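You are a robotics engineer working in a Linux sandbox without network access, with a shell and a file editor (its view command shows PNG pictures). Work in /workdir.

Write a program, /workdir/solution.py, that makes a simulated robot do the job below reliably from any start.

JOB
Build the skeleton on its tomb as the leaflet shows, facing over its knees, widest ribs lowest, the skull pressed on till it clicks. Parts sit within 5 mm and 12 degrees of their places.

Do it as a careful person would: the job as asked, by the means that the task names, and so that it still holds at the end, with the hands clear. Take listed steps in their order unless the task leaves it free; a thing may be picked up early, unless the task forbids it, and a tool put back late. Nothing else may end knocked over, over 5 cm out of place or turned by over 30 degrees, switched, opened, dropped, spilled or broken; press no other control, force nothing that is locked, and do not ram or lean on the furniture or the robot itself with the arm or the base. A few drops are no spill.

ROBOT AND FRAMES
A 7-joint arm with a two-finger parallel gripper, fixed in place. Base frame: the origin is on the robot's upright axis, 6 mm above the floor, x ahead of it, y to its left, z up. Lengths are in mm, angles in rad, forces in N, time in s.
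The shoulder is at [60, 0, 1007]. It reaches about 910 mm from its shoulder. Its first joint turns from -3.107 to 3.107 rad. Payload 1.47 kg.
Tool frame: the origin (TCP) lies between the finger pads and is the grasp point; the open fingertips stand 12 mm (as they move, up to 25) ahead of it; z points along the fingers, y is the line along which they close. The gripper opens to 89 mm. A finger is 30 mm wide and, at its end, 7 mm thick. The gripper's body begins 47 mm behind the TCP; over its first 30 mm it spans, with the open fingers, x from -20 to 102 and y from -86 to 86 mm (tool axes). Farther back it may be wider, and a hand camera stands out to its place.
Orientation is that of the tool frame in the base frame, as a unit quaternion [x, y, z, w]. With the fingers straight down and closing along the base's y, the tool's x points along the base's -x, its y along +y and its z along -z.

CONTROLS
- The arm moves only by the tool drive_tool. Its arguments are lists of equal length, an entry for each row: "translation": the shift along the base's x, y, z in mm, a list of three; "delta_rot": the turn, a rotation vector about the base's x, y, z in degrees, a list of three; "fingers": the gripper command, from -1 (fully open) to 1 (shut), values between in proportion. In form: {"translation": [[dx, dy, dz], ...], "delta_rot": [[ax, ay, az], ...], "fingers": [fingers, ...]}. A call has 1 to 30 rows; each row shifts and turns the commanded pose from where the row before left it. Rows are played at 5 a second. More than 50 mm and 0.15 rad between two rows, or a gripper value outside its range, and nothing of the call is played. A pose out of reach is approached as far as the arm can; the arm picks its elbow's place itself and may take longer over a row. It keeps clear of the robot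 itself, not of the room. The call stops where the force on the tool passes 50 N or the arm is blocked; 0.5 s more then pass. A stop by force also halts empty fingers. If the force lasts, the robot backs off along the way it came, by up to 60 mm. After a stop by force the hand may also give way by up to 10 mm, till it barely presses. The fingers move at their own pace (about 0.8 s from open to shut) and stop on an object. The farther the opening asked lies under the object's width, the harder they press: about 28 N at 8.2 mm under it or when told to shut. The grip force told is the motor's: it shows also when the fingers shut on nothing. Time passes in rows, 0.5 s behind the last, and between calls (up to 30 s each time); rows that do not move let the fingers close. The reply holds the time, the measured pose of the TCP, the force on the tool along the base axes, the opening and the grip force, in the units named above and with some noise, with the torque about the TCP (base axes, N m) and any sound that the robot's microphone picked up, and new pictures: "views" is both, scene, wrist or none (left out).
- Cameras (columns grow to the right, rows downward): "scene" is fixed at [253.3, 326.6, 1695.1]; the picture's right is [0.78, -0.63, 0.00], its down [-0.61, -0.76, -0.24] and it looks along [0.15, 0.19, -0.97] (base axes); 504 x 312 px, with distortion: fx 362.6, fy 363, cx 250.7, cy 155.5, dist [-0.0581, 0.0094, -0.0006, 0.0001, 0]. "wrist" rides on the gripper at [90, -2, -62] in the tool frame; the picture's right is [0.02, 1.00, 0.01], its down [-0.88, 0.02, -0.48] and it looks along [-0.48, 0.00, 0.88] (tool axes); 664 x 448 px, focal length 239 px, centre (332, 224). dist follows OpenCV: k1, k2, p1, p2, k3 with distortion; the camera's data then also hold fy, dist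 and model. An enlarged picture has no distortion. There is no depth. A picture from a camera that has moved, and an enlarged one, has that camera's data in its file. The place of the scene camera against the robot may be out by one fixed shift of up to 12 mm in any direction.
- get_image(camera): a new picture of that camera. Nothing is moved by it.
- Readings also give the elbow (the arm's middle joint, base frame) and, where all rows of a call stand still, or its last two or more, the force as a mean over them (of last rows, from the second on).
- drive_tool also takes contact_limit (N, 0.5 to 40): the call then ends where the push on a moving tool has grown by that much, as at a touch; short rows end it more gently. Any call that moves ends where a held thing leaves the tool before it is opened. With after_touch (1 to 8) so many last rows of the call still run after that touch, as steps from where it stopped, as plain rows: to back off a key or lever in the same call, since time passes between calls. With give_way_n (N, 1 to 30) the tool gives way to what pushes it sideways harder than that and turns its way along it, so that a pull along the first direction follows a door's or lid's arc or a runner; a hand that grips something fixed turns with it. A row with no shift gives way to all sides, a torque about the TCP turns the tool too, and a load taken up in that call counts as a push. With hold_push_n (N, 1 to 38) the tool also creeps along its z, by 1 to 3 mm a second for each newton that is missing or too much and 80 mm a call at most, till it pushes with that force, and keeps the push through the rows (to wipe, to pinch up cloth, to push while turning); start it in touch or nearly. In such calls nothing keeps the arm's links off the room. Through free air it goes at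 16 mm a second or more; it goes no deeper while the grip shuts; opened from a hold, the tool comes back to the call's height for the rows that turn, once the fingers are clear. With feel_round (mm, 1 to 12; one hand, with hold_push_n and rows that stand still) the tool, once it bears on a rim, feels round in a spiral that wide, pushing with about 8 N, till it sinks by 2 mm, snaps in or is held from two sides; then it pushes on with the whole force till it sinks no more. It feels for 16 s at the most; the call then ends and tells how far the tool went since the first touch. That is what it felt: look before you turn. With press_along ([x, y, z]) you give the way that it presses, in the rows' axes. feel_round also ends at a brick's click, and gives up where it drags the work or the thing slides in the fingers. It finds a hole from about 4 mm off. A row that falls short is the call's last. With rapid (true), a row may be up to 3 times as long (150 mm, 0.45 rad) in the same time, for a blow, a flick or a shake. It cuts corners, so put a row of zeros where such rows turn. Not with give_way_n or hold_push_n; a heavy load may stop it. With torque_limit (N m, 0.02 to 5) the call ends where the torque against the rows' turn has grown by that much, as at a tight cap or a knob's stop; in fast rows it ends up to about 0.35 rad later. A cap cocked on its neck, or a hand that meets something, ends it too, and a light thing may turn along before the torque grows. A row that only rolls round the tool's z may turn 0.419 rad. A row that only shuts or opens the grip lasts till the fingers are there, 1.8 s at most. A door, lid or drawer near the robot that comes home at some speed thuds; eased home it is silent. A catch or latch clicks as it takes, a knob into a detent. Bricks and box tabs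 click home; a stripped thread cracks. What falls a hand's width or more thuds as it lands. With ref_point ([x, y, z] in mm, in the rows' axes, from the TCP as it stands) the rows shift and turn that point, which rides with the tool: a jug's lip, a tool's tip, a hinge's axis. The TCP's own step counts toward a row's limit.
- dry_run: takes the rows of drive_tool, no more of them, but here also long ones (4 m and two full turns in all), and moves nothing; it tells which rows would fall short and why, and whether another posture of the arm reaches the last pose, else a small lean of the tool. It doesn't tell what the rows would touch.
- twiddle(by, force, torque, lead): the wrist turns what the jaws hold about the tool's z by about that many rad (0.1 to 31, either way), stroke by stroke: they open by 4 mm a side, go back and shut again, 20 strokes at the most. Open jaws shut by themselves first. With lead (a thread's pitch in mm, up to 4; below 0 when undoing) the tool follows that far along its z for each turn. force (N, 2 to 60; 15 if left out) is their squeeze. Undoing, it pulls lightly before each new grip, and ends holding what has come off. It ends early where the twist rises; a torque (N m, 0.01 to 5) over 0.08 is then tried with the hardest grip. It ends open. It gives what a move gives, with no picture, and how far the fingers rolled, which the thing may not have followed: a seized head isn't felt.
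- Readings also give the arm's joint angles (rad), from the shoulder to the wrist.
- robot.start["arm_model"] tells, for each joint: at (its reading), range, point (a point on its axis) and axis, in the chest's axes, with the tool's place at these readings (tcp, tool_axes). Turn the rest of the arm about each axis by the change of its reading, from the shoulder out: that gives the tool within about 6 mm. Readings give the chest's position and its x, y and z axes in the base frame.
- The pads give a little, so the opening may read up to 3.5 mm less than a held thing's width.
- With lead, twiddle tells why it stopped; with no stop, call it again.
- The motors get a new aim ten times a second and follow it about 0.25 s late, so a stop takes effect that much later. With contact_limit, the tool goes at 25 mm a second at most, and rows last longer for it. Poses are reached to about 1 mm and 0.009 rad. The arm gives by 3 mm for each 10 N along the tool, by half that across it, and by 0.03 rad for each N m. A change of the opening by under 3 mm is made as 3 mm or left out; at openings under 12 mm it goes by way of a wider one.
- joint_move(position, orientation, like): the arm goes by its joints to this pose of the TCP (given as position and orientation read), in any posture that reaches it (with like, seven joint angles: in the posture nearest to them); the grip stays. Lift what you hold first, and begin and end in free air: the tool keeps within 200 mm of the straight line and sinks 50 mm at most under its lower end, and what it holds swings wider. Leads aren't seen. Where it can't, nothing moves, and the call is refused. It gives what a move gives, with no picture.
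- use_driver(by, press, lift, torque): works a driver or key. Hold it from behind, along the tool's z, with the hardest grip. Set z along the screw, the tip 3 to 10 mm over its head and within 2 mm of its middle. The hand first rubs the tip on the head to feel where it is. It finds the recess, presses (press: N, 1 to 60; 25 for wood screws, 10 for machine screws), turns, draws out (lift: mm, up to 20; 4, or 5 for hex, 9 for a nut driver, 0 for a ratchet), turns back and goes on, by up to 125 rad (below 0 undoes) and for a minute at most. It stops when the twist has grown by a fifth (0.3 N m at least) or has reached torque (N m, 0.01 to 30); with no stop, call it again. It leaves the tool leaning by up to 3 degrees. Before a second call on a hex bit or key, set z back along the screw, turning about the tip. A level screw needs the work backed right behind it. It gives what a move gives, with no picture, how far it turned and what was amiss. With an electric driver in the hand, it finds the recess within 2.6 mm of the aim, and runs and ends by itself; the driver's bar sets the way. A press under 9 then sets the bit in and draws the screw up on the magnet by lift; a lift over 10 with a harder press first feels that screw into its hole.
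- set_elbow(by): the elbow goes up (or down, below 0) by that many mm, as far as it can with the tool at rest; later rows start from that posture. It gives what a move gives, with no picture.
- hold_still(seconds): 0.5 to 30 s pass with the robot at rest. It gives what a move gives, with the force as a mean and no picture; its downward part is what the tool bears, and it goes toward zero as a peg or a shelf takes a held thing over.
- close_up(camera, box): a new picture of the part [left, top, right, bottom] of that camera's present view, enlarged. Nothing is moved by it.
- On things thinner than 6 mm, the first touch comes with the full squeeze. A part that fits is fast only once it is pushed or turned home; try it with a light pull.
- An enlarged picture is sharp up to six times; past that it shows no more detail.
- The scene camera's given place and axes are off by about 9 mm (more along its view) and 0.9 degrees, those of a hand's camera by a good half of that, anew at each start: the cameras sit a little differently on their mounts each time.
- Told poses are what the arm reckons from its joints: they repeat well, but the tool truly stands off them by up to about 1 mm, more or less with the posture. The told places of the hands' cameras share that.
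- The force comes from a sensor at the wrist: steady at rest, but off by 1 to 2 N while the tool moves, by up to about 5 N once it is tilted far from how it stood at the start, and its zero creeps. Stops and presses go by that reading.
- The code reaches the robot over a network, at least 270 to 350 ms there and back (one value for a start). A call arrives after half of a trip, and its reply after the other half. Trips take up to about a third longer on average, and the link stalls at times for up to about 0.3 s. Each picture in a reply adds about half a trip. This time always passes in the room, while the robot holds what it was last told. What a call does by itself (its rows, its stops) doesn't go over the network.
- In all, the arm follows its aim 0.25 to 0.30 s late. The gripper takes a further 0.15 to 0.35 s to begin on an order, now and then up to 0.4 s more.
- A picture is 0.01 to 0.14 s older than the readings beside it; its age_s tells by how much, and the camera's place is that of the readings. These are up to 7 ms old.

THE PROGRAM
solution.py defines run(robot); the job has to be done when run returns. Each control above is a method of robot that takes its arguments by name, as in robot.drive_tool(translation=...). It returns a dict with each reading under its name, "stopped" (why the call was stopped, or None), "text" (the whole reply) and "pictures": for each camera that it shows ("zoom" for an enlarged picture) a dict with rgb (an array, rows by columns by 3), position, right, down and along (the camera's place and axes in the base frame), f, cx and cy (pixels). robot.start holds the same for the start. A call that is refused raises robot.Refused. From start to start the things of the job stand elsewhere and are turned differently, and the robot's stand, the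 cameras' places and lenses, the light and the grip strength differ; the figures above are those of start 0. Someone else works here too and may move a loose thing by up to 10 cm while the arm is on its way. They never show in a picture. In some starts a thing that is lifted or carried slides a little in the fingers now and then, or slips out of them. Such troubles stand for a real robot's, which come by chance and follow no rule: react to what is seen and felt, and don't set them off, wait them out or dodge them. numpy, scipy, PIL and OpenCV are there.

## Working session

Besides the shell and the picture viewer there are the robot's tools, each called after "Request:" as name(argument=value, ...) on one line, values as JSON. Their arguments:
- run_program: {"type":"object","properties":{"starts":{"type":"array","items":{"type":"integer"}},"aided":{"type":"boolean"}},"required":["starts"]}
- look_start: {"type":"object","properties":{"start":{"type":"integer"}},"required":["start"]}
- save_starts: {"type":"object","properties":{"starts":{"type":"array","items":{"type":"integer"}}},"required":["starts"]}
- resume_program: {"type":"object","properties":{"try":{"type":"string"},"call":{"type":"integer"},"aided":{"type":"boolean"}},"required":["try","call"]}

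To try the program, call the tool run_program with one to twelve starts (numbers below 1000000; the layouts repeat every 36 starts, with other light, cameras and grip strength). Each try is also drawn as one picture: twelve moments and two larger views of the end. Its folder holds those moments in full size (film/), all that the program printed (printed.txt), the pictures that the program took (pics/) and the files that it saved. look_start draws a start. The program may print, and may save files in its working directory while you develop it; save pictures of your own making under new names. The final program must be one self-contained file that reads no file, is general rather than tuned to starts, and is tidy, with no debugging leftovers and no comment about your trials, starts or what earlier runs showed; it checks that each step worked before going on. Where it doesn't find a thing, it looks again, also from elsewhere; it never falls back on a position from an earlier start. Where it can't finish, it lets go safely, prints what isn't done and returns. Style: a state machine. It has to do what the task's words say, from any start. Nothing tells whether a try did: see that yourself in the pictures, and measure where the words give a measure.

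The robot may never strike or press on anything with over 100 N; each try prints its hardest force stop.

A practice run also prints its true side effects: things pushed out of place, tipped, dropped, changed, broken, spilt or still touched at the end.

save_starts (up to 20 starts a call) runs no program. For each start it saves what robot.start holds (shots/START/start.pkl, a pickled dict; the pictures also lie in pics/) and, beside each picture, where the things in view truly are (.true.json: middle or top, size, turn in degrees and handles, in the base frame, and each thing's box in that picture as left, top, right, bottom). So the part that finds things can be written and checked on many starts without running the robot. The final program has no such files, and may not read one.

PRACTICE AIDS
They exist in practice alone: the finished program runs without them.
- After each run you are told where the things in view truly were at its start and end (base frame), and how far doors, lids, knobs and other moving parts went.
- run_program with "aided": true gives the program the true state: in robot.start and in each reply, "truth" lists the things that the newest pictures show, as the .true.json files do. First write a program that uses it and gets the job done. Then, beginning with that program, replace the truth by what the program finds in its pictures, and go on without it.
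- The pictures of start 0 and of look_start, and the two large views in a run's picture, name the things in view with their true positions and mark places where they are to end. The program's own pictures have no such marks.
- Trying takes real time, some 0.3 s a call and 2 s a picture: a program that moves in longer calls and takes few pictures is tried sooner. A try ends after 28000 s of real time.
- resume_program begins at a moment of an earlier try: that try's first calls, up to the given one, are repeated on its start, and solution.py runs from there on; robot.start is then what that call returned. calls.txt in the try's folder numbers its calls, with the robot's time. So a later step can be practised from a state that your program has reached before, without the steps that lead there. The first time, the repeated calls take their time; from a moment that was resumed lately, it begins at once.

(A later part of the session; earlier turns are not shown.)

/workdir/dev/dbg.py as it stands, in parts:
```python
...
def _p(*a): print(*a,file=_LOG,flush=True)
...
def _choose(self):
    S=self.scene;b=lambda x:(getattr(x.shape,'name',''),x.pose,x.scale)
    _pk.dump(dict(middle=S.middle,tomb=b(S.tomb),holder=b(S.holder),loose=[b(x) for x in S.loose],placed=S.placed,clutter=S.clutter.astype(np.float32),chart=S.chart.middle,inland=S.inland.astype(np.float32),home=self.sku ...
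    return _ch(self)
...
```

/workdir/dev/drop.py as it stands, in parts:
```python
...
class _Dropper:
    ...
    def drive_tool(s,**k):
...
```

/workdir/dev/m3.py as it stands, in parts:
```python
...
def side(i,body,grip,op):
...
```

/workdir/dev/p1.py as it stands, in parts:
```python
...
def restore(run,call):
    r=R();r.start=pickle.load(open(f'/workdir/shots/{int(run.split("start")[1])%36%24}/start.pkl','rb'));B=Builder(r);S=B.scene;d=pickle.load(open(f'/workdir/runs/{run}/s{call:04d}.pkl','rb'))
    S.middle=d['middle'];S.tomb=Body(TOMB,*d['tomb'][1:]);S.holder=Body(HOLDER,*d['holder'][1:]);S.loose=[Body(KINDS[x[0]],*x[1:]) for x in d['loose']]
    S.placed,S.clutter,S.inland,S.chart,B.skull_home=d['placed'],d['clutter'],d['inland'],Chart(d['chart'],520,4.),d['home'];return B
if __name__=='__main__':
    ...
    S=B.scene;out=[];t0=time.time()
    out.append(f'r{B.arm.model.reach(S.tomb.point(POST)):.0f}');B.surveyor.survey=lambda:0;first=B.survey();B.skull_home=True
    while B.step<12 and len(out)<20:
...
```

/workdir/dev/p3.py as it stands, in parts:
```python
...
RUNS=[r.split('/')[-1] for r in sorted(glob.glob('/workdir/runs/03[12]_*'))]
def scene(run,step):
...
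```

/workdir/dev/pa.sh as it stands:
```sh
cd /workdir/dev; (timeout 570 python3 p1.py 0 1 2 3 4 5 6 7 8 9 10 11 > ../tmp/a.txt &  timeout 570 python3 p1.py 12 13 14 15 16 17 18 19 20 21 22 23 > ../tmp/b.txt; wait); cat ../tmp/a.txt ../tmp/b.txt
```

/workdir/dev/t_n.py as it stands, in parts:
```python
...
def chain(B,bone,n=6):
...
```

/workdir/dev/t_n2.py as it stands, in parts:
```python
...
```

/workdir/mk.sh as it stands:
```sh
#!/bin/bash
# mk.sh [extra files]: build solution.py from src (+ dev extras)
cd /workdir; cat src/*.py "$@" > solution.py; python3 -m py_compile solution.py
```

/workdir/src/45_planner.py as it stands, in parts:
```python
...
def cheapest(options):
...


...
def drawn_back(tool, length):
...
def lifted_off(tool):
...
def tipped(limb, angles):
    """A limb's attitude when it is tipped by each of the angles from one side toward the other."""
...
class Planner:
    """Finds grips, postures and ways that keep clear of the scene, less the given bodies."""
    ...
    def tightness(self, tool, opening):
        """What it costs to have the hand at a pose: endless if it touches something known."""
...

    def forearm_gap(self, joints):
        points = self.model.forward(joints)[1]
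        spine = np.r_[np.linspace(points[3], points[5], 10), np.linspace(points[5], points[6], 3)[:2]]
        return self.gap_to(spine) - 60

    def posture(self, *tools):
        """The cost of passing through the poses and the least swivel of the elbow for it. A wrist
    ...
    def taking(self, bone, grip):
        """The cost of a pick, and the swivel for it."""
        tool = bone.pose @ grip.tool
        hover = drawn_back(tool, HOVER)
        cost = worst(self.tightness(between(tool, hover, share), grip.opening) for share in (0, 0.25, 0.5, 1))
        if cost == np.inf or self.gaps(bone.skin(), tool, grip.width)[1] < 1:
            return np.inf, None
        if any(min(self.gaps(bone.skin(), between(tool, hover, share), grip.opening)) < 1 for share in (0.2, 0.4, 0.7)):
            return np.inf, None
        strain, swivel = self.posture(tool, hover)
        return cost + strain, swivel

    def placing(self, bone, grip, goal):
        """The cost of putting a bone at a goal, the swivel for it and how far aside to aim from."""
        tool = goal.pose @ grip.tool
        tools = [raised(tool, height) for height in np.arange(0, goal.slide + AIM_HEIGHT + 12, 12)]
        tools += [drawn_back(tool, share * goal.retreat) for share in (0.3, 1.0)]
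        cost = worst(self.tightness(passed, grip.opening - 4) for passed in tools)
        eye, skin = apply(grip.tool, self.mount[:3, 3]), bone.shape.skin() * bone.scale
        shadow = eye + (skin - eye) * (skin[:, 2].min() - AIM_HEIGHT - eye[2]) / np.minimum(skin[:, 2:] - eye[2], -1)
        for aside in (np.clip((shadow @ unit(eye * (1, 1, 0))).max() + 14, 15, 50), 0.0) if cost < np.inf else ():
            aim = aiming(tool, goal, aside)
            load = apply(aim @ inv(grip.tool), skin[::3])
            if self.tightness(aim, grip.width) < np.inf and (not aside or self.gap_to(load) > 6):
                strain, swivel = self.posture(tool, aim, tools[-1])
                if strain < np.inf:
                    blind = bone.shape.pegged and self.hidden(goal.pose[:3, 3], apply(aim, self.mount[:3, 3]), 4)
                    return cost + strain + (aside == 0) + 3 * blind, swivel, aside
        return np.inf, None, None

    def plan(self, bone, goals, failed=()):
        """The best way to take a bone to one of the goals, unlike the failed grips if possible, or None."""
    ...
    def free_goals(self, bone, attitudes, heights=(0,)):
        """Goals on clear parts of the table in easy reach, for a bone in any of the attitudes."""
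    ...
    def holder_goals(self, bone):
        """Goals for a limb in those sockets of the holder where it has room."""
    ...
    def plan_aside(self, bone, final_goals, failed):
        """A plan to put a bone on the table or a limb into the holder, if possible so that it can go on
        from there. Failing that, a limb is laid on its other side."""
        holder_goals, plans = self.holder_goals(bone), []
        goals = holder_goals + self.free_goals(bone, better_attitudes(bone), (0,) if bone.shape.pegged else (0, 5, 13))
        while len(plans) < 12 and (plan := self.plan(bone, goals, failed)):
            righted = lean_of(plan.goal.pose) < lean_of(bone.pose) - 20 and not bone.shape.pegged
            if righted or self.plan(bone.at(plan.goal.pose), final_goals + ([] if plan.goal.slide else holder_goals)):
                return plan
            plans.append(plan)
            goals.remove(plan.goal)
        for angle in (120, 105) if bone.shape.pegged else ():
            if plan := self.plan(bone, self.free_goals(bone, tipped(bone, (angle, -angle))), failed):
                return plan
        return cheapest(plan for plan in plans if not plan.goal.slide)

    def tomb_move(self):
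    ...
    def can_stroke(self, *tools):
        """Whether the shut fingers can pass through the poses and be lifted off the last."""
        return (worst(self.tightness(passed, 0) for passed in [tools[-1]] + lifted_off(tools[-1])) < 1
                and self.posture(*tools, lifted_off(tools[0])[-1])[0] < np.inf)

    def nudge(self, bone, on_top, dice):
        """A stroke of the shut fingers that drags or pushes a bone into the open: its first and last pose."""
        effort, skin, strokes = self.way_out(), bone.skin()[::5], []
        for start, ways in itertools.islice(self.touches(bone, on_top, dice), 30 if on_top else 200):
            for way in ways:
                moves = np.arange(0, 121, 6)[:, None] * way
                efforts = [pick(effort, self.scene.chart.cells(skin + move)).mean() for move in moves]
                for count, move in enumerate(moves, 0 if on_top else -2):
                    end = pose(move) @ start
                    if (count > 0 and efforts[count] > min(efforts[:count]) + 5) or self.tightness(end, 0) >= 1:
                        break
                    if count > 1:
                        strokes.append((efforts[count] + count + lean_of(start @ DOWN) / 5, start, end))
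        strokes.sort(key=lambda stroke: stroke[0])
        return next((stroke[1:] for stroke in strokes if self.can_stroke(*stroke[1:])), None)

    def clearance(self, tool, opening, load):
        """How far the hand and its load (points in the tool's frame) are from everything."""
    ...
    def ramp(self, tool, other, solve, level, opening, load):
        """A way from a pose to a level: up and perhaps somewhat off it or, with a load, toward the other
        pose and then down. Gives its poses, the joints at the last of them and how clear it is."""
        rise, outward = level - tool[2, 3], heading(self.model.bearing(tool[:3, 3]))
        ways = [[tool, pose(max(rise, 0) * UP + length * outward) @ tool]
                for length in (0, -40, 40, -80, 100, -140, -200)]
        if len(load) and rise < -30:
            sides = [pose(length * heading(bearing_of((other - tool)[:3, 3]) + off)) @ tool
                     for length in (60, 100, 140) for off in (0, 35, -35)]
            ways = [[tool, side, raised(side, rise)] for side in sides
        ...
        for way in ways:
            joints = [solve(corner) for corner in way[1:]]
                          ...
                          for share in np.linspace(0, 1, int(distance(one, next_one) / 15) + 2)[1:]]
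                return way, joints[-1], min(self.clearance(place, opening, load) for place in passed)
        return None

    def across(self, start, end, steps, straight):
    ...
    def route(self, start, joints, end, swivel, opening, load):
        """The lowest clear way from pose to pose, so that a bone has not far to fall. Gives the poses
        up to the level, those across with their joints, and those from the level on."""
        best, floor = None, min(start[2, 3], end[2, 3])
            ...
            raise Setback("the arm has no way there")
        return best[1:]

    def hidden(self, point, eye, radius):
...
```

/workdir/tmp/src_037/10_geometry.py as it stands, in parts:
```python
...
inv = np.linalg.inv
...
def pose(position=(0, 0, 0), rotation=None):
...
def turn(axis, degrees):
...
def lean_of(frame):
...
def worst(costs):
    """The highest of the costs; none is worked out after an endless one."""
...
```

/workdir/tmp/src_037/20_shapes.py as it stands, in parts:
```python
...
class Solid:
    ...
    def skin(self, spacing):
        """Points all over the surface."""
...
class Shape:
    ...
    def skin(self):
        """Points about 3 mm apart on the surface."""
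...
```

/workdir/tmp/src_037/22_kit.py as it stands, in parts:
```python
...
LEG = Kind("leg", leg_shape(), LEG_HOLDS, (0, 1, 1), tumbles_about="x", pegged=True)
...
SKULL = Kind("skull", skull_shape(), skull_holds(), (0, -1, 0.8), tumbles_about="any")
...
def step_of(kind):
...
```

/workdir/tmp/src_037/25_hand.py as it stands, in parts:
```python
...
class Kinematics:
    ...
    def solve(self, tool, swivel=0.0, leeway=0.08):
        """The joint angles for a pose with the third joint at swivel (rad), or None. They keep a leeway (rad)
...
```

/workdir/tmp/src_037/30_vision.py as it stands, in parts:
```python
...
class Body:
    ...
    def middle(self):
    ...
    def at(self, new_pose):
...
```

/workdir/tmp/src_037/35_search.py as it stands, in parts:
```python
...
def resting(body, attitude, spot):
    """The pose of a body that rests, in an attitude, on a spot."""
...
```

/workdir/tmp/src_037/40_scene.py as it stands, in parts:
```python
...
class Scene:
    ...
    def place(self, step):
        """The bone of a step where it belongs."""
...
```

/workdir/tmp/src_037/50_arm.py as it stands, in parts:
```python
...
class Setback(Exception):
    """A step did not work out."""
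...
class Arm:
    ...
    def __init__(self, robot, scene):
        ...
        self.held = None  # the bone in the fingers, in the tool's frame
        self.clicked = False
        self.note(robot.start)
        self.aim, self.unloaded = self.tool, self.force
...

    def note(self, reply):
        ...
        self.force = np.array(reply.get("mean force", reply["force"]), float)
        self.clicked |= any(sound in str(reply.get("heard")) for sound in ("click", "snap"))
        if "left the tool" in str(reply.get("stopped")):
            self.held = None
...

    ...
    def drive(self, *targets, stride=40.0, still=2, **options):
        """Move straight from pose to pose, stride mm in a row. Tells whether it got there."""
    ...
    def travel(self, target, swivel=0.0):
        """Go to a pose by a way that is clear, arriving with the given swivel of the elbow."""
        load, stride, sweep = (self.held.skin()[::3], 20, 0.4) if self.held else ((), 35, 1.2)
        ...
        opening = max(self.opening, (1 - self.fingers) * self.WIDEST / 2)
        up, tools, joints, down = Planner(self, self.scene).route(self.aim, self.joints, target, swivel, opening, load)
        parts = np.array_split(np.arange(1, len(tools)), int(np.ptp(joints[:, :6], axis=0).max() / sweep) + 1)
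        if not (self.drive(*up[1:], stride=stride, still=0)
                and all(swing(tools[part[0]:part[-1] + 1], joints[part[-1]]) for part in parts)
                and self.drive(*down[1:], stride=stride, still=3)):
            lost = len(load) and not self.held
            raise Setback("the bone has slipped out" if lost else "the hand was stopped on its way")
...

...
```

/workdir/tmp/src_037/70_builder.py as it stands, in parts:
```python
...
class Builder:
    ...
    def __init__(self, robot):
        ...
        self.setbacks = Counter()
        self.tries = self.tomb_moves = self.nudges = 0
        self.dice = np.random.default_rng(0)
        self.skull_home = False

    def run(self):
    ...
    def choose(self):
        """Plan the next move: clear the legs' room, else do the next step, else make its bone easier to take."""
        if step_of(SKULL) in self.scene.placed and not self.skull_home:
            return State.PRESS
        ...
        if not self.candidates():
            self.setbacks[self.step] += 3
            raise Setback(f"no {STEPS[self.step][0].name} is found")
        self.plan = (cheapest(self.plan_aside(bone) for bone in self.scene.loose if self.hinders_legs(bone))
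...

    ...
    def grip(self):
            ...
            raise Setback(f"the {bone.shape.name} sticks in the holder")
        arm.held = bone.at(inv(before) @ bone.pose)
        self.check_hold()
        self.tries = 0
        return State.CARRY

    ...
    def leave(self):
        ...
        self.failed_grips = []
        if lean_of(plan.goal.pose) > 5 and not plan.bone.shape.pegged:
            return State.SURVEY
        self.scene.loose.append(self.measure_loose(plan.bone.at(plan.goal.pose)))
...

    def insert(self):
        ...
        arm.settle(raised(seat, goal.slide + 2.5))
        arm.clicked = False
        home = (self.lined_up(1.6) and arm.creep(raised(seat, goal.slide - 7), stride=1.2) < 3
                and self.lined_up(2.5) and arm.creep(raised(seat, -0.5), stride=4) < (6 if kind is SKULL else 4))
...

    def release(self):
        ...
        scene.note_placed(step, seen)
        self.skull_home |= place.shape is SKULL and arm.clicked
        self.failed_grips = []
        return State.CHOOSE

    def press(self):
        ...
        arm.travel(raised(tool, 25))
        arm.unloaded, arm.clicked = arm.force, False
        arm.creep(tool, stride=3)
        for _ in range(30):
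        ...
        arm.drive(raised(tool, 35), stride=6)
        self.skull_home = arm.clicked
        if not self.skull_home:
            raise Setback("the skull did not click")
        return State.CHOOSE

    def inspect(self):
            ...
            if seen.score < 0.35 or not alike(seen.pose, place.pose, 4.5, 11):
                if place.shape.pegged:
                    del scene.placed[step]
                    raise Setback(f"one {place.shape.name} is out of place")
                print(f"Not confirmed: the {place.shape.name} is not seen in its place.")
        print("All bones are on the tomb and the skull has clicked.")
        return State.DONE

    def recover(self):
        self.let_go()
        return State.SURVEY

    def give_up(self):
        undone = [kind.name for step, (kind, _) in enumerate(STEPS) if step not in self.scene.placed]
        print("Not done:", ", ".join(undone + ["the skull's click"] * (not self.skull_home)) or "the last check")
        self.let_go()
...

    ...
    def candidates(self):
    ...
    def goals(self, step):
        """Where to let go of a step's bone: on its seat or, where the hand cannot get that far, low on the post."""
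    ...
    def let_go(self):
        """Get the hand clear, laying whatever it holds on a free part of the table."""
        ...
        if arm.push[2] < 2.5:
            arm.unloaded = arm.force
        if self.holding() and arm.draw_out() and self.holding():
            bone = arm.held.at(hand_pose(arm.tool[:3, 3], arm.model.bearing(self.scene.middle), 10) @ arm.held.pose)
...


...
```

View /workdir/tmp/m.png

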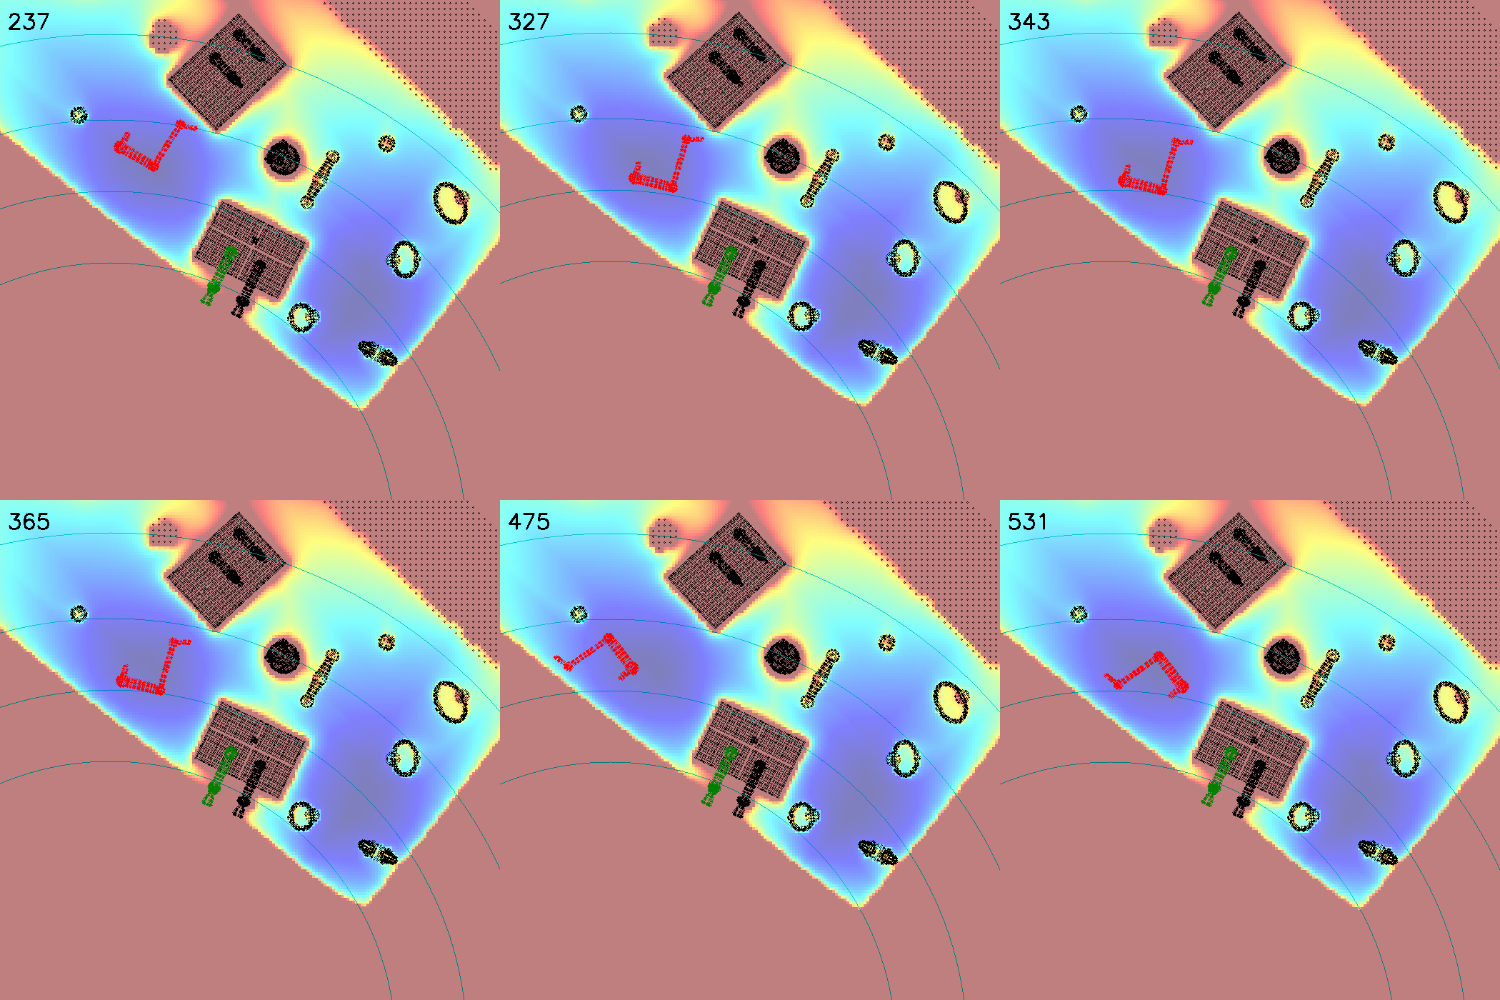

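```bash
cd /workdir && awk '/c237\] CHOOSE/{f=1} f{print; n++} n>32{exit}' runs/039_start73/log.txt | cut -c1-200; echo ......; awk '/c365\] CHOOSE/{f=1} f{print; n++} n>40{exit}' runs/039_start73/log.txt | cut -c1-200; cat dev/t_n.py
```

```text
[437s c237] CHOOSE step 1
   cpu 10.5
   plan leg w 10.7 mid [-12.    0.   21.5] lean 61/44 sw 0.7/0.0 aside 26 to None cost 13.56 x [ 0.9  0.  -0.5]
[437s c237] APPROACH step 1
     travel [260. 374. 897.] -> [111. 513. 792.] lean 61 (0.7,) want [ 0.91  0.44  0.7   2.46 -2.43  0.95  2.65] got [ 0.93  0.43  0.68  2.46 -2.42  0.94  2.66] c241
   fit#257 measure_loose leg 0.95 d [ 2.1 -0.3  0.2] r [-0.2 -0.5 -0.4] 
[458s c242] GRIP step 1
   drive True err [0.3 0.  0.1] F [-0.8  0.4 -0.1] op 22.0
   drive True err [0.3 0.  0.1] F [-0.8  0.3 -0.2] op 10.8
[466s c245] CARRY step 1
     travel [137. 554. 786.] -> [134. 535. 797.] lean 44 (0.0,) want [ 1.68  0.8   0.    1.47 -0.6   1.42 -0.73] got [ 1.66  0.79  0.03  1.47 -0.62  1.43 -0.72] c257
[485s c257] AIM step 1
   fit#258 fitted leg 0.97 d [-0.  -1.2 -1.4] r [ 1.3  0.  -0.3] 
   fit#259 fitted leg 0.97 d [-0.  -1.2 -1.4] r [ 1.3  0.  -0.3] 
[485s c258] SET_DOWN step 1
   drive True err [-0.3  0.2 -0.3] F [-0.5  0.2 -0. ] op 10.8
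[490s c260] LEAVE step 1
   drive True err [-0.3  0.2 -0.3] F [-0.5  0.3  0.1] op 17.6
   fit#260 measure_loose leg 0.32 d [ 2.3  0.7 -0.1] r [-0.4  2.  -4.8] 
  !! Setback('the leg is no longer as it was')
[496s c263] RECOVER step 1
   drive True err [ 0.1 -0.4 -0.6] F [-0.6  0.1 -0.3] op 17.6
   drive True err [ 0.2 -0.4 -0.6] F [-0.6  0.1 -0.3] op 29.6
[503s c266] SURVEY step 1
     travel [ 53. 578. 853.] -> [ 334.  489. 1042.] lean 30 () want [ 1.06 -0.08  0.    2.12  0.    0.58 -0.  ] got [ 1.15 -0.08 -0.08  2.12 -0.01  0.58  0.  ] c269
     travel [ 334.  488. 1042.] -> [ 487.  330. 1042.] lean 30 () want [ 0.66 -0.14  0.    2.19  0.    0.58 -0.  ] got [ 0.68 -0.14 -0.02  2.19 -0.    0.57  0.  ] c273
     travel [ 487.  330. 1042.] -> [ 339.  286. 1042.] lean 10 () want [ 0.9  -0.28  0.    2.13 -0.18  1.29  1.54] got [ 0.88 -0.28  0.01  2.13 -0.18  1.29  1.54] c277
     travel [ 340.  287. 1042.] -> [ 246.  377. 1042.] lean 0 () want [ 1.11 -0.2   0.    2.04  0.    1.3   2.09] got [ 1.07 -0.2   0.04  2.04  0.01  1.31  2.09] c281
     travel [ 246.  377. 1042.] -> [ 243.  356. 1042.] lean 30 () want [ 1.09 -0.65  0.    2.6   0.    0.67 -0.  ] got [ 1.08 -0.65  0.02  2.6   0.01  0.67 -0.01] c285
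     travel [ 243.  355. 1042.] -> [ 102.  559. 1042.] lean 30 () want [ 1.5  -0.08  0.    2.12  0.    0.58 -0.  ] got [ 1.44 -0.08  0.05  2.12  0.01  0.57 -0.  ] c289
     travel [ 102.  558. 1042.] -> [ 120.  416. 1042.] lean 10 () want [ 1.33 -0.19  0.    2.04  0.18  1.32 -1.71] got [ 1.34 -0.19 -0.01  2.04  0.18  1.32 -1.71] c293
     travel [ 120.  416. 1042.] -> [ 314.  454. 1042.] lean 20 () want [ 0.92  0.27  0.    1.49  0.31  1.55 -2.09] got [ 0.89  0.27  0.04  1.49  0.3   1.55 -2.09] c297
   fit#261 find_tomb tomb 0.80 d [-0.7 -0.9  0. ] r [ 0.   0.  -0.1] 
......
[726s c365] CHOOSE step 1
   cpu 15.4
   plan leg w 10.7 mid [-12.    0.   21.4] lean 56/49 sw 0.0/0.0 aside 20 to None cost 19.28 x [ 0.8  0.  -0.6]
[726s c365] APPROACH step 1
     travel [105. 508. 824.] -> [128. 481. 799.] lean 56 (0.0,) want [ 1.51  0.57  0.    2.69  0.14 -1.09  0.02] got [ 1.51  0.58 -0.01  2.69  0.14 -1.09  0.02] c369
   fit#563 measure_loose leg 0.95 d [ 2.4  1.2 -0.2] r [-0.3 -0.4  0. ] 
[750s c370] GRIP step 1
   drive True err [-0.3  1.4  0.7] F [-0.8  0.  -0.5] op 20.0
   drive True err [-0.3  1.4  0.9] F [-0.8 -0.1 -0.4] op 10.8
[758s c373] CARRY step 1
     travel [139. 528. 790.] -> [ 47. 526. 794.] lean 49 (0.0,) want [1.5  0.34 0.   2.3  2.04 0.53 0.54] got [1.47 0.35 0.03 2.3  2.03 0.52 0.55] c400
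[797s c400] AIM step 1
   fit#564 fitted leg 0.49 d [ 1.4 -0.6 -1.6] r [ 2.4 -0.   0.9] 
   fit#565 fitted leg 0.95 d [-1.6 -2.1  0.1] r [ 0.6 -0.  -1.5] 
[797s c401] SET_DOWN step 1
   drive True err [-0.2  0.2  0.1] F [-0.9  0.3 -0.4] op 10.8
[802s c403] LEAVE step 1
   drive True err [-0.2  0.1  0.2] F [-0.9  0.3 -0.3] op 17.6
   fit#566 measure_loose leg 0.21 d [ 4.  -7.2 -0. ] r [ 0.1 -0.1 -4.6] 
  !! Setback('the leg is no longer as it was')
[807s c406] RECOVER step 1
   drive True err [-0.5  0.5  0.1] F [-0.8  0.2 -0.2] op 17.6
   drive True err [-0.5  0.5  0.1] F [-0.8  0.2 -0.3] op 29.6
[814s c409] SURVEY step 1
     travel [ 95. 448. 843.] -> [ 150.  553. 1042.] lean 30 () want [ 1.41 -0.08  0.    2.12  0.    0.58 -0.  ] got [ 1.27 -0.08  0.13  2.11  0.02  0.58 -0.01] c413
     travel [ 150.  553. 1042.] -> [ 348.  457. 1042.] lean 30 () want [ 1.01 -0.14  0.    2.19  0.    0.58 -0.  ] got [ 1.04 -0.14 -0.03  2.19 -0.01  0.58  0.01] c417
     travel [ 348.  456. 1042.] -> [ 224.  365. 1042.] lean 10 () want [ 1.24 -0.28  0.    2.13 -0.18  1.29  1.54] got [ 1.18 -0.28  0.05  2.13 -0.17  1.29  1.53] c421
     travel [ 225.  365. 1042.] -> [ 106.  418. 1042.] lean 0 () want [ 1.46 -0.2   0.    2.04  0.    1.3   2.09] got [ 1.42 -0.2   0.04  2.04  0.01  1.3   2.09] c425
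     travel [ 106.  417. 1042.] -> [ 111.  397. 1042.] lean 30 () want [ 1.44 -0.65  0.    2.6   0.    0.67 -0.  ] got [ 1.42 -0.65  0.02  2.6   0.02  0.67 -0.02] c429
     travel [ 111.  397. 1042.] -> [ -18.  555. 1042.] lean 30 () want [ 1.71 -0.08  0.    2.12  0.    0.58 -0.  ] got [ 1.62 -0.07  0.08  2.12  0.01  0.58 -0.01] c433
     travel [ -18.  555. 1042.] -> [   1.  416. 1042.] lean 10 () want [ 1.62 -0.19  0.    2.04  0.18  1.32 -1.71] got [ 1.65 -0.19 -0.03  2.04  0.17  1.31 -1.7 ] c437
     travel [   1.  416. 1042.] -> [ 144.  513. 1042.] lean 20 () want [ 1.27  0.27  0.    1.49  0.31  1.55 -2.09] got [ 1.25  0.27  0.02  1.5   0.3   1.54 -2.09] c441
     travel [ 144.  513. 1042.] -> [ 239.  373. 1032.] lean 30 () want [ 1.12 -0.59  0.    2.59  0.01  0.62 -0.01] got [ 1.1  -0.59  0.02  2.59  0.03  0.62 -0.04] c445
   fit#567 find_tomb tomb 0.96 d [-0.3 -0.1  0. ] r [ 0.   0.  -0.2] 
     travel [ 239.  373. 1032.] -> [ -42.  444. 1054.] lean 10 () want [ 1.73  0.02  0.    1.75  0.12  1.5  -2.4 ] got [ 1.58  0.02  0.15  1.75  0.12  1.49 -2.4 ] c450
     travel [ -42.  444. 1054.] -> [ 364.  112. 1022.] lean 50 () want [-0.22 -0.49  0.    2.51  0.84  1.47 -2.08] got [-0.2  -0.49 -0.02  2.52  0.83  1.46 -2.08] c455
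   fit#568 see_place leg 0.06 d [1.8 0.2 1.1] r [-0.7  0.4  0.6] 
   fit#569 see_place leg 0.07 d [1.1 0.1 1.6] r [-0.6  2.  -0.9] 
   fit#570 see_place leg 0.07 d [1.5 0.4 1.7] r [-0.3 -0.9 -0.9] 
   fit#571 see_place leg 0.06 d [ 0.1 -2.3 -0.1] r [-0.5 -0.6 -1.4] 
   fit#572 see_place leg 0.05 d [ 1.5 -0.  -1.3] r [-0.9 -1.7 -1.1] 
from p1 import *
def chain(B,bone,n=6):
    S=B.scene;out=[];t0=time.time()
    while len(out)<n:
        try:
            r=B.choose()
            if r is State.NUDGE:
                t=time.time();b,top,u,v,sw=B.plan_nudge();d=(v-u)[:3,3];b.pose=pose(d-unit(d)*(0 if top else 12))@b.pose;out.append(f'{"D" if top else "P"}{norm(d):.0f}@{lean_of(u@DOWN):.0f}'+(f'({time.time()-t:.0f}s)' if time.time()-t>10 else ''));continue
            p=B.plan;l=f'{lean_of(p.bone.pose@p.grip.tool@DOWN):.0f}/{lean_of(p.goal.pose@p.grip.tool@DOWN):.0f}'
            if p.goal.step is not None: out.append('ok'+l);break
            p.bone.pose=p.goal.pose;out.append(('H' if p.goal.slide else 'A')+l)
            if not p.bone.shape.pegged:
                q=p.bone;L=lean_of(q.pose);m=q.middle;m[2]=S.table;out[-1]+=f'>{L:.0f}'+('^' if q.skin()[:,2].min()>S.table+3 else '')
                if L>.1: q.pose=resting(q,turn_about(m,unit(np.cross(q.pose[:3,2],UP))*(L-90*round(L/90))*1.)@q.pose,m)
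        except Setback as e: out.append('NOWAY');break
    return ' '.join(out)+(f' {time.time()-t0:.0f}s' if time.time()-t0>15 else '')
if __name__=='__main__':
  for run,c in (('032_start36',354),('032_start43',279),('032_start40',591),('032_start40',492)):
    B=restore(run,c);b=B.candidates()[0];print(run,chain(B,b),b.middle,B.plan and B.plan.aside)
```

```bash
cd /workdir/dev && cat > q6.py <<'EOF'
# which sides suit a limb that lies on either side (pick ignored)?
from p3 import *
def suits(B,bone,step,other):
    S=B.scene;P=Planner(B.arm,S,bone,step,other,reserved=S.place(other).skin());P.taking=lambda b,g:(0,0)
    p=P.plan(bone,B.goals(step));return f'{p.cost:4.1f}' if p else ' -  '
def hold(B,bone):
    S=B.scene;P=Planner(B.arm,S,bone);P.taking=lambda b,g:(0,0)
    p=P.plan(bone,P.holder_goals(bone));return f'{p.cost:4.1f}' if p else ' -  '
k=int(sys.argv[1])
for run in RUNS[k::2]:
    out=[run]
    for st,steps,atts in ((1,(0,1),[turn('y',90),turn('y',-90)]),(11,(10,11),[turn('x',90*q)@turn('z',-4*q) for q in (1,-1)])):
        B=scene(run,st)
        if not B or not B.candidates(): out.append('n/a');continue
        bone=B.candidates()[0];S=B.scene
        for a in atts:
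            bone.pose=resting(bone,a,S.middle.copy())
            out.append(f'[{suits(B,bone,*steps)} {suits(B,bone,*steps[::-1])} H{hold(B,bone)}]')
        out.append(f'open {B.step}')
    print(*out,flush=True)
EOF
(timeout 570 python3 q6.py 0 > ../tmp/a.txt 2>&1 & timeout 570 python3 q6.py 1 > ../tmp/b.txt 2>&1; wait); cat ../tmp/a.txt ../tmp/b.txt; nproc
```

```text
031_start14 [ -    -   H 8.1] [ -    -   H 8.1] open 1 [11.0 11.0 H11.0] [11.0  -   H11.0] open 10
031_start16 [ -    -   H 8.3] [ -    -   H 8.4] open 1 [ -   11.1 H11.1] [11.1  -   H11.1] open 11
031_start18 [ -    -   H 8.2] [ -    -   H 8.1] open 0 [11.9 11.0 H11.0] [11.1  -   H11.0] open 11
031_start20 [ -    -   H 8.8] [ -    -   H 9.1] open 0 [11.6 11.6 H11.8] [11.6  -   H11.6] open 10
031_start22 [ -    -   H 8.5] [ -    -   H 8.2] open 1 n/a
032_start22 [ -    -   H 8.5] [ -    -   H 8.2] open 1 [ -   14.1 H11.1] [11.2  -   H11.1] open 10
032_start37 [ -    -   H 9.1] [ -    -   H 9.3] open 1 [12.1 11.0 H11.0] [11.0 12.1 H11.0] open 10
032_start40 [ -    -   H 9.4] [ -    -   H 8.4] open 1 [11.0  -   H11.0] [11.0  -   H11.1] open 11
032_start42 [ -    -   H -  ] [ -    -   H 8.4] open 1 [ -   11.1 H11.1] [14.1  -   H11.1] open 11
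032_start44 [ -    -   H 8.6] [ -    -   H 9.2] open 1 [11.4  -   H11.4] [11.4 11.4 H11.4] open 11
032_start46 [ -    -   H 8.1] [ -    -   H 8.3] open 1 [10.9 11.0 H11.0] [11.0  -   H11.0] open 10
031_start15 [ -    -   H 9.4] [ -    -   H 8.5] open 0 [11.4  -   H11.4] [11.5 11.4 H11.4] open 11
031_start17 [ -    -   H 8.3] [ -    -   H 8.1] open 0 [11.0  -   H11.0] [ -   11.6 H11.0] open 11
031_start2 [ -    -   H 8.3] [ -    -   H 8.5] open 1 [11.2  -   H11.1] [ -   11.7 H11.1] open 11
031_start21 [ -    -   H 8.5] [ -    -   H 8.2] open 0 [11.1 11.2 H11.1] [11.2 11.1 H11.1] open 11
031_start23 [ -    -   H 8.5] [ -    -   H 9.5] open 1 [12.5 11.4 H11.4] [14.6  -   H11.4] open 11
032_start36 [ -    -   H -  ] [ -    -   H 8.9] open 1 n/a
032_start39 [ -    -   H 8.4] [ -    -   H 8.4] open 0 [12.1 11.2 H11.2] [14.2  -   H11.2] open 11
032_start41 [ -    -   H 8.6] [ -    -   H 8.4] open 1 [11.2  -   H11.2] [ -   11.7 H11.2] open 11
032_start43 [ -    -   H 8.3] [ -    -   H 8.6] open 0 n/a
032_start45 [ -    -   H 8.5] [ -    -   H 8.7] open 1 [12.1 11.6 H11.5] [11.6 11.6 H11.5] open 11
032_start47 [ -    -   H 8.4] [ -    -   H 8.2] open 1 [ -   11.1 H11.1] [14.1  -   H11.1] open 11
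2
```

```bash
cd /workdir && grep -n -E " (48[3-9]|49[0-7])\.[0-9] s" runs/039_start73/calls.txt;  grep -n -E " (79[6-9]|80[0-7])\.[0-9] s" runs/039_start73/calls.txt; head -3 runs/039_start73/calls.txt; cat > dev/x_turn.py <<'EOF'


def run(robot):
    def tool(r): return pose(r["position"], Rotation.from_quat(r["orientation"]).as_matrix())
    T=tool(robot.start);ims=[];z=[[0,0,0]]
    def shot():
        ims.append(cv2.resize(robot.close_up(camera='wrist',box=[132,150,532,420])['pictures']['zoom']['rgb'][:,:,::-1],(480,324)))
    shot();f=1-2*17.7/88.9
    robot.drive_tool(translation=z*6,delta_rot=z*6,fingers=[f]*6);shot()
    for k in range(4):
        robot.drive_tool(translation=[(-T[:3,2]*(5 if k<3 else 30)).tolist()],delta_rot=z,fingers=[f]);shot()
    cv2.imwrite('m.png',np.vstack([np.hstack(ims[:3]),np.hstack(ims[3:])]))
EOF
./mk.sh dev/x_turn.py
```

```text
257:257 483.4 s joint_move
258:258 485.3 s drive_tool
259:259 485.6 s close_up
260:260 487.7 s drive_tool
261:261 490.4 s drive_tool
262:262 493.6 s drive_tool
263:263 496.3 s drive_tool
264:264 496.7 s close_up
401:401 796.8 s drive_tool
402:402 797.1 s close_up
403:403 799.2 s drive_tool
404:404 801.8 s drive_tool
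405:405 804.5 s drive_tool
406:406 807.2 s drive_tool
407:407 807.5 s close_up
1 1.5 s drive_tool
2 2.7 s drive_tool
3 5.7 s joint_move
```

Request:
resume_program(try="039_start73", call=261, aided=true)

```text
start 73: the program ran to its end; ended at 502 s after 11 calls; force stops 0; side effects: none; picture: runs/040_start73/film.png
truly, at the start (base frame, mm): stone tomb middle [257.0, 416.0, 831.0], turned -26.0 degrees; pelvis middle [435.0, 271.0, 746.0], turned 153.0 degrees; vertebra middle [447.0, 565.0, 741.0], turned -20.0 degrees; vertebra middle [235.0, 349.0, 741.0], turned 122.0 degrees; wide rib ring middle [539.0, 483.0, 743.0], turned -63.0 degrees; middle rib ring middle [471.0, 403.0, 743.0], turned 92.0 degrees; narrow rib ring middle [331.0, 322.0, 743.0], turned -84.0 degrees; shoulder bone middle [354.0, 515.0, 742.0], turned 61.0 degrees; skeleton leg middle [148.0, 626.0, 783.0], turned -46.0 degrees; skeleton arm middle [223.0, 668.0, 838.0], turned -46.0 degrees; skeleton leg middle [184.0, 589.0, 783.0], turned -46.0 degrees; skeleton arm middle [258.0, 701.0, 838.0], turned -46.0 degrees; skull middle [303.0, 544.0, 760.0], turned -134.0 degrees; limb holder middle [226.0, 665.0, 773.0], turned -46.0 degrees
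truly, at the end (base frame, mm): stone tomb middle [257.0, 416.0, 831.0], turned -26.0 degrees; pelvis middle [435.0, 271.0, 746.0], turned 153.0 degrees; vertebra middle [447.0, 565.0, 741.0], turned -20.0 degrees; vertebra middle [16.0, 604.0, 741.0], turned 122.0 degrees; wide rib ring middle [539.0, 483.0, 743.0], turned -63.0 degrees; middle rib ring middle [471.0, 403.0, 743.0], turned 92.0 degrees; narrow rib ring middle [331.0, 322.0, 743.0], turned -84.0 degrees; shoulder bone middle [354.0, 515.0, 742.0], turned 61.0 degrees; skeleton leg middle [255.0, 360.0, 783.0], turned -26.0 degrees; skeleton arm middle [222.0, 670.0, 838.0], turned -48.0 degrees; skeleton leg middle [146.0, 529.0, 743.0], turned -30.0 degrees; skeleton arm middle [257.0, 702.0, 838.0], turned -48.0 degrees; skull middle [303.0, 544.0, 760.0], turned -134.0 degrees; pumpkin knob middle [134.0, 716.0, 750.0], turned -172.0 degrees; limb holder middle [224.0, 666.0, 773.0], turned -48.0 degrees; battery candle middle [25.0, 808.0, 771.0], turned 94.0 degrees
```

View /workdir/runs/040_start73/m.png

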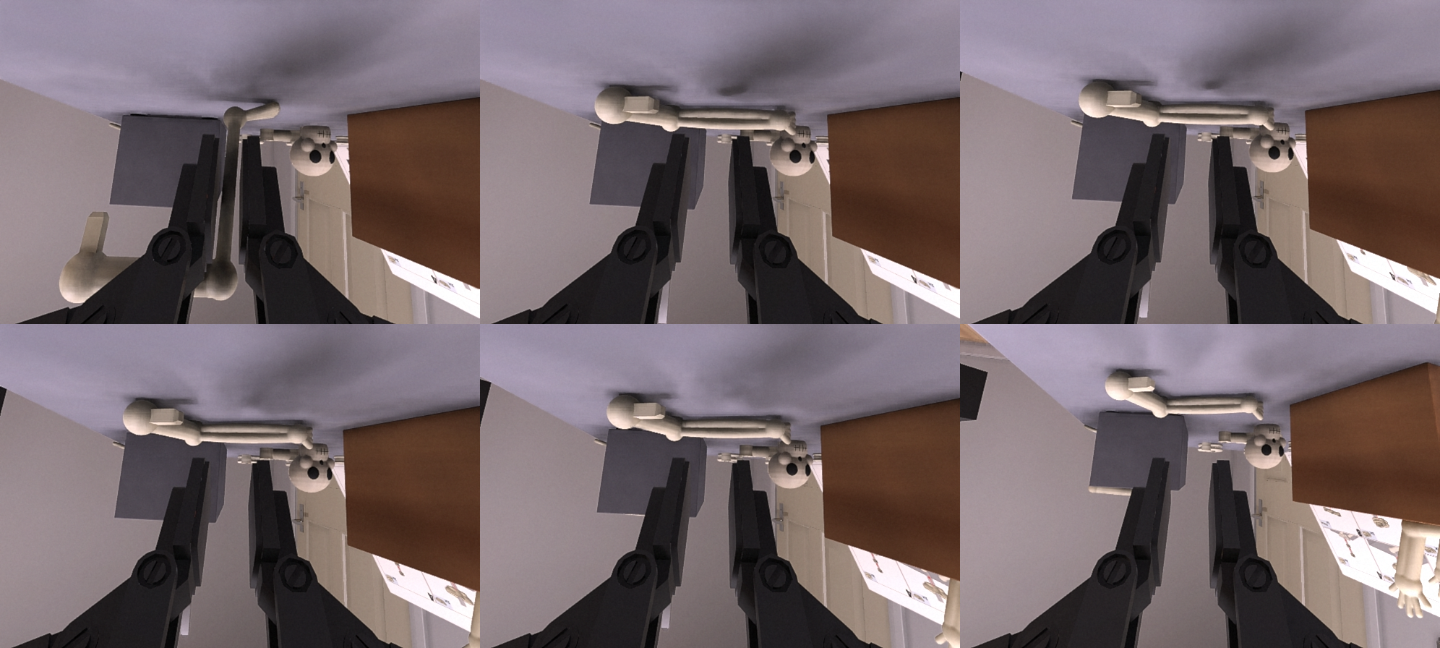

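```bash
cd /workdir && cat dev/ed.py; python3 - <<'EOF'
import re
def sub(f,a,b):
    s=open(f).read();assert s.count(a)==1,(f,a,s.count(a));open(f,'w').write(s.replace(a,b))
P='src/45_planner.py';B='src/70_builder.py';A='src/50_arm.py'
# --- turn-over
sub(P,'''        from there. Failing that, a limb is laid on its other side."""''','''        from there. Failing that, a leg is rolled over its thigh onto its other side."""''')
sub(P,'''        for angle in (120, 105) if bone.shape.pegged else ():
            if plan := self.plan(bone, self.free_goals(bone, tipped(bone, (angle, -angle))), failed):
                return plan
        return cheapest(plan for plan in plans if not plan.goal.slide)
''','''        plans = [plan for plan in plans if not plan.goal.slide]
        if bone.shape is not LEG:
            return cheapest(plans)
        over = self.free_goals(bone, [lie for lie in tipped(bone, (120, -120, 105, -105)) if lean_of(lie) > 130])
        return (self.plan(bone, over, failed)
                or next((plan for plan in plans if self.plan(bone.at(plan.goal.pose), over)), cheapest(plans)))
''')
# --- clear ways
sub(P,'''    def forearm_gap(self, joints):''','''    def shut_in(self, tool, opening):
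        """Whether the hand can leave a pose neither upward nor along its own axis."""
        return all(worst(self.tightness(leave(tool, length), opening) for length in range(20, 161, 20)) == np.inf
                   for leave in (raised, drawn_back))

    def forearm_gap(self, joints):''')
sub(P,'''        strain, swivel = self.posture(tool, hover)
        return cost + strain, swivel
''','''        strain, swivel = self.posture(tool, hover)
        return (np.inf, None) if swivel is None or self.shut_in(hover, grip.opening) else (cost + strain, swivel)
''')
sub(P,'''                if strain < np.inf:
                    blind''','''                if strain < np.inf and not self.shut_in(tools[-1], grip.opening):
                    blind''')
sub(P,'''                and self.posture(*tools, lifted_off(tools[0])[-1])[0] < np.inf)
''','''                and self.posture(*tools, lifted_off(tools[0])[-1])[0] < np.inf
                and not self.shut_in(lifted_off(tools[-1])[-1], 0))
''')
sub(P,'''        """A way from a pose to a level: up and perhaps somewhat off it or, with a load, toward the other
        pose and then down. Gives its poses, the joints at the last of them and how clear it is."""''',
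'''        """A clear way from a pose to a level: up, aslant or back along the hand or, with a load, toward the
        other pose and then down. Gives its poses, the joints at the last of them and how clear it is."""''')
sub(P,'''                for length in (0, -40, 40, -80, 100, -140, -200)]
''','''                for length in (0, -40, 40, -80, 100, -140, -200)]
        ways.append([tool, drawn_back(tool, max(rise, 0) / max(-tool[2, 2], 0.4))])
''')
sub(P,'''        for way in ways:
            joints = [solve(corner) for corner in way[1:]]
''','''        best = None
        for way in ways:
            joints = [solve(corner) for corner in way[1:]]
''')
sub(P,'''                return way, joints[-1], min(self.clearance(place, opening, load) for place in passed)
        return None
''','''                gap = min(self.clearance(place, opening, load) for place in passed)
                if best is None or gap > max(best[2], 0) + 1:
                    best = way, joints[-1], gap
                if gap > 4:
                    break
        return best
''')
sub(P,'''        up to the level, those across with their joints, and those from the level on."""''','''        up to the level, those across with their joints, those from the level on, and whether it is tight."""''')
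sub(P,'''        return best[1:]
''','''        return *best[1:], best[0] <= 15
''')
sub(A,'''        up, tools, joints, down = Planner(self, self.scene).route(self.aim, self.joints, target, swivel, opening, load)
        parts = np.array_split(np.arange(1, len(tools)), int(np.ptp(joints[:, :6], axis=0).max() / sweep) + 1)
        if not (self.drive(*up[1:], stride=stride, still=0)
                and all(swing(tools[part[0]:part[-1] + 1], joints[part[-1]]) for part in parts)
                and self.drive(*down[1:], stride=stride, still=3)):
''','''        planner = Planner(self, self.scene)
        up, tools, joints, down, tight = planner.route(self.aim, self.joints, target, swivel, opening, load)
        parts = np.array_split(np.arange(1, len(tools)), int(np.ptp(joints[:, :6], axis=0).max() / sweep) + 1)
        pace = {"stride": 5, "contact_limit": 7} if tight else {"stride": stride}
        if not (self.drive(*up[1:], still=0, **pace)
                and all(swing(tools[part[0]:part[-1] + 1], joints[part[-1]]) for part in parts)
                and self.drive(*down[1:], still=3, **pace)):
''')
sub(A,'''        """Go to a pose by a way that is clear, arriving with the given swivel of the elbow."""''','''        """Go to a pose by a clear way, or feel along a tight one, and arrive with the given swivel of the elbow."""''')
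# --- the click
sub(A,'''        self.clicked = False
''','''        self.clicked = False  # the skull has clicked home and not popped off since
''')
sub(A,'''        self.clicked |= any(sound in str(reply.get("heard")) for sound in ("click", "snap"))
''','''        heard = str(reply.get("heard"))
        self.clicked = (self.clicked or "click" in heard or "snap" in heard) and "pop" not in heard
''')
sub(B,'''        self.tries = self.tomb_moves = self.nudges = 0
        self.dice = np.random.default_rng(0)
        self.skull_home = False
''','''        self.tries = self.tomb_moves = self.nudges = self.misses = 0
        self.dice = np.random.default_rng(0)
''')
sub(B,'''in self.scene.placed and not self.skull_home:''','''in self.scene.placed and not self.arm.clicked:''')
sub(B,'''            self.setbacks[self.step] += 3
''','''            self.setbacks[self.step] += 2.5
            self.misses += 1
            if self.misses % 2 == 0:  # it may lie where another bone is thought to be
                self.scene.loose = []
''')
sub(B,'''        arm.held = bone.at(inv(before) @ bone.pose)
''','''        arm.held = bone.at(inv(before) @ bone.pose)
        arm.clicked &= bone.shape is not SKULL
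''')
sub(B,'''        if lean_of(plan.goal.pose) > 5 and not plan.bone.shape.pegged:
''','''        if lean_of(plan.goal.pose) > (130 if plan.bone.shape.pegged else 5):
''')
sub(B,'''        arm.clicked = False
        home =''','''        home =''')
sub(B,'''        self.skull_home |= place.shape is SKULL and arm.clicked
''','')
sub(B,'''        arm.unloaded, arm.clicked = arm.force, False
''','''        arm.unloaded = arm.force
''')
sub(B,'''        self.skull_home = arm.clicked
        if not self.skull_home:
''','''        if not arm.clicked:
''')
sub(B,'''                if place.shape.pegged:
                    del scene.placed[step]
                    raise Setback(f"one {place.shape.name} is out of place")
                print(f"Not confirmed: the {place.shape.name} is not seen in its place.")
''','''                del scene.placed[step]
                self.setbacks[step] += 2
                raise Setback(f"the {place.shape.name} is not seen in its place")
''')
sub(B,'''    def recover(self):
        self.let_go()
''','''    def recover(self):
        """Let go and look anew, also for a skull that is not fast."""
        if not self.arm.clicked:
            self.scene.placed.pop(step_of(SKULL), None)
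        self.let_go()
''')
sub(B,'''(not self.skull_home))''','''(not self.arm.clicked))''')
sub('dev/dbg.py','home=self.skull_home','home=self.arm.clicked')
sub('dev/p1.py','S.chart,B.skull_home=','S.chart,B.arm.clicked=')
sub('dev/p1.py','B.skull_home=True','B.arm.clicked=True')
open('dev/dbg.py','a').write('''_rt=Planner.route
def _route(self,*a):
    r=_rt(self,*a)
    if r[-1]: _p('   TIGHT route')
    return r
Planner.route=_route
''')
EOF
grep -n skull_home src/*.py; awk 'length>120' src/*.py; ./mk.sh dev/dbg.py; cat dev/lib.py | head -20; cd dev; cat > q5.py <<'EOF'
from t_n2 import *
for c in (237,327,343,475,531):
    B=restore('039_start73',c);print(c,chain(B,B.candidates()[0],2),lean_of(B.plan.goal.pose))
B=restore('039_start81',972);print(chain(B,B.candidates()[0],6))
EOF
python3 q5.py
```

```text
def sub(f,a,b):
    import glob;f=glob.glob(f'/workdir/src/{f}*')[0] if '/' not in f else f
    s=open(f).read();assert a in s,(f,a);open(f,'w').write(s.replace(a,b))
def span(f,a,b,new):
    import glob;f=glob.glob(f'/workdir/src/{f}*')[0] if '/' not in f else f
    s=open(f).read();i=s.index(a);j=s.index(b,i+1) if b else len(s);open(f,'w').write(s[:i]+new+s[j:])
import glob,pickle,sys,json,time
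sys.path.insert(0,'/workdir');sys.path.insert(0,'/workdir/dev')
from mont import mont
import cal0
for _f in sorted(glob.glob('/workdir/src/*.py')): exec(compile(open(_f).read(),_f,'exec'))
np.set_printoptions(precision=2,suppress=True,linewidth=200)
def load_old(run):
    L=pickle.load(open(f'/workdir/runs/{run}/log.pkl','rb'))
    x=cal0.calibrate([l['pic'] for l in L if l['tag'] in('cal','mid')])[0]
    fix=pose(x[3:6],Rotation.from_rotvec(x[:3]/1000).as_matrix())
    told=lambda p:pose(p['position'],Rotation.from_matrix(np.array([p['right'],p['down'],p['along']]).T).as_matrix())
    M=np.mean([inv(pose(l['p'],l['R']))@told(l['pic']) for l in L if l['tag']=='cal'],0);M[:3,:3]=Rotation.from_matrix(M[:3,:3]).as_matrix()
    V=[]
    for l in L:
        w=l['pic']['rgb'].shape[1]>600;c=told(l['pic'])
        v=View(l['pic'],c@fix if w else c,c@inv(M) if w else pose(l['p'],l['R']),l.get('opening') or 88.8);v.tag=l['tag'];v.truth=l.get('truth');V.append(v)
    return V
def truth(s):
    T={}
    for c in('scene','wrist'):
237 A4/4 A59/46 28s 163.61660246226518
327 A3/3 H60/30 22s 0.0
343 A3/3 A54/50 39s 164.3275009731595
475 A2/2 A53/51 36s 163.4242853722141
531 A3/3 A55/50 32s 164.54353206136327
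D66@40(18s) D84@20 A31/31 ok60/33 29s
```

```bash
cd /workdir && bash dev/pa.sh
```

```text
0 r619 5/6 5/6 40/7s 10/5/4D 0/7D 5/6 0/7 0/7 5/5 10/14 0/11 5/14 50s
1 r475 ASIDE:vert 5/7 5/6 40/9 5/7D 5/7D 15/4 5/7 0/8 5/6 10/14s 0/11 5/14 81s
2 r644 5/4/6s 5/3s 40/8 5/7D 5/7D 25/6 5/7 0/8 NUDGE 5/6 0/14 0/11 0/14 58s
3 r486 5/6 5/6 45/7s 0/8D 5/6D 10/6 5/6 5/6 0/7 0/14 0/11 0/14 42s
4 r632 5/7 5/6 35/9s 5/7D 5/7D 20/5 5/7 5/7 5/6 0/14 20/11/6 5/14/5 123s
5 r576 5/6 5/6 40/8s 0/8D 0/8D 15/5 5/6 5/6 0/7 0/14 0/11 0/14 36s
6 r577 ASIDE:vert 0/5/4 0/5 5/6/15D 0/8D 5/7D 15/6 5/7 5/7 0/7 10/14 5/11 0/14 68s
7 r438 5/7 5/6 30/7 5/7D 0/8D 45/5/6 5/7 5/7 5/6 10/14s 0/11 0/14 51s
8 r541 TOMB(28,0,s0.96) 5/6/4 5/6 35/10/4s 5/6D 0/7D 5/6 0/7 0/7 0/6 0/14s 0/11 0/14s 45s
12 r559 5/5 5/5 35/7 5/6D 0/7D 5/6 0/7 0/7 0/6 5/14 0/14 0/14 50s
13 r540 ASIDE:shou 5/5 5/5 35/9/4s 5/6D 0/7D 5/6 0/7 0/7 0/6 0/14 0/11s 0/14 49s
14 r522 5/7 0/5 35/8 5/7D 5/7D 15/6 5/7 5/7 5/6 0/14 0/8s 0/14 63s
15 r564 5/6 5/5 40/9 5/6D 5/6D 5/6 0/7 0/7 0/6 0/14 0/11 0/14 46s
16 r627 5/7 5/6 40/8 0/8D 5/7D 10/6 5/7 5/6 0/7 0/14 5/11 0/14 42s
17 r501 ASIDE:narr 5/7/4s 5/7s 40/9 5/7D 5/7D 30/6 5/7 5/7 0/7 0/14 5/11 0/14 56s
18 r507 ASIDE:wide 0/5 5/6 10/8/15D 5/7D 10/6D 10/3 5/7 5/7 0/7 5/5 5/11 0/14 51s
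19 r467 5/6 5/6 30/6s 0/8D 0/8D 15/5 15/5 5/6 5/5 0/14 0/11 5/14s 58s
20 r592 5/5 5/5 35/7s 5/6D 0/7D 5/6 5/6 0/7 0/6 0/14 0/14/10 56/5/13 70s
21 r526 TOMB(36,0,s1.02) 5/6/5 5/6 30/8 0/8D 0/5/4D 15/5 5/7 5/7 0/7 0/14s 0/8s 0/14 59s
```

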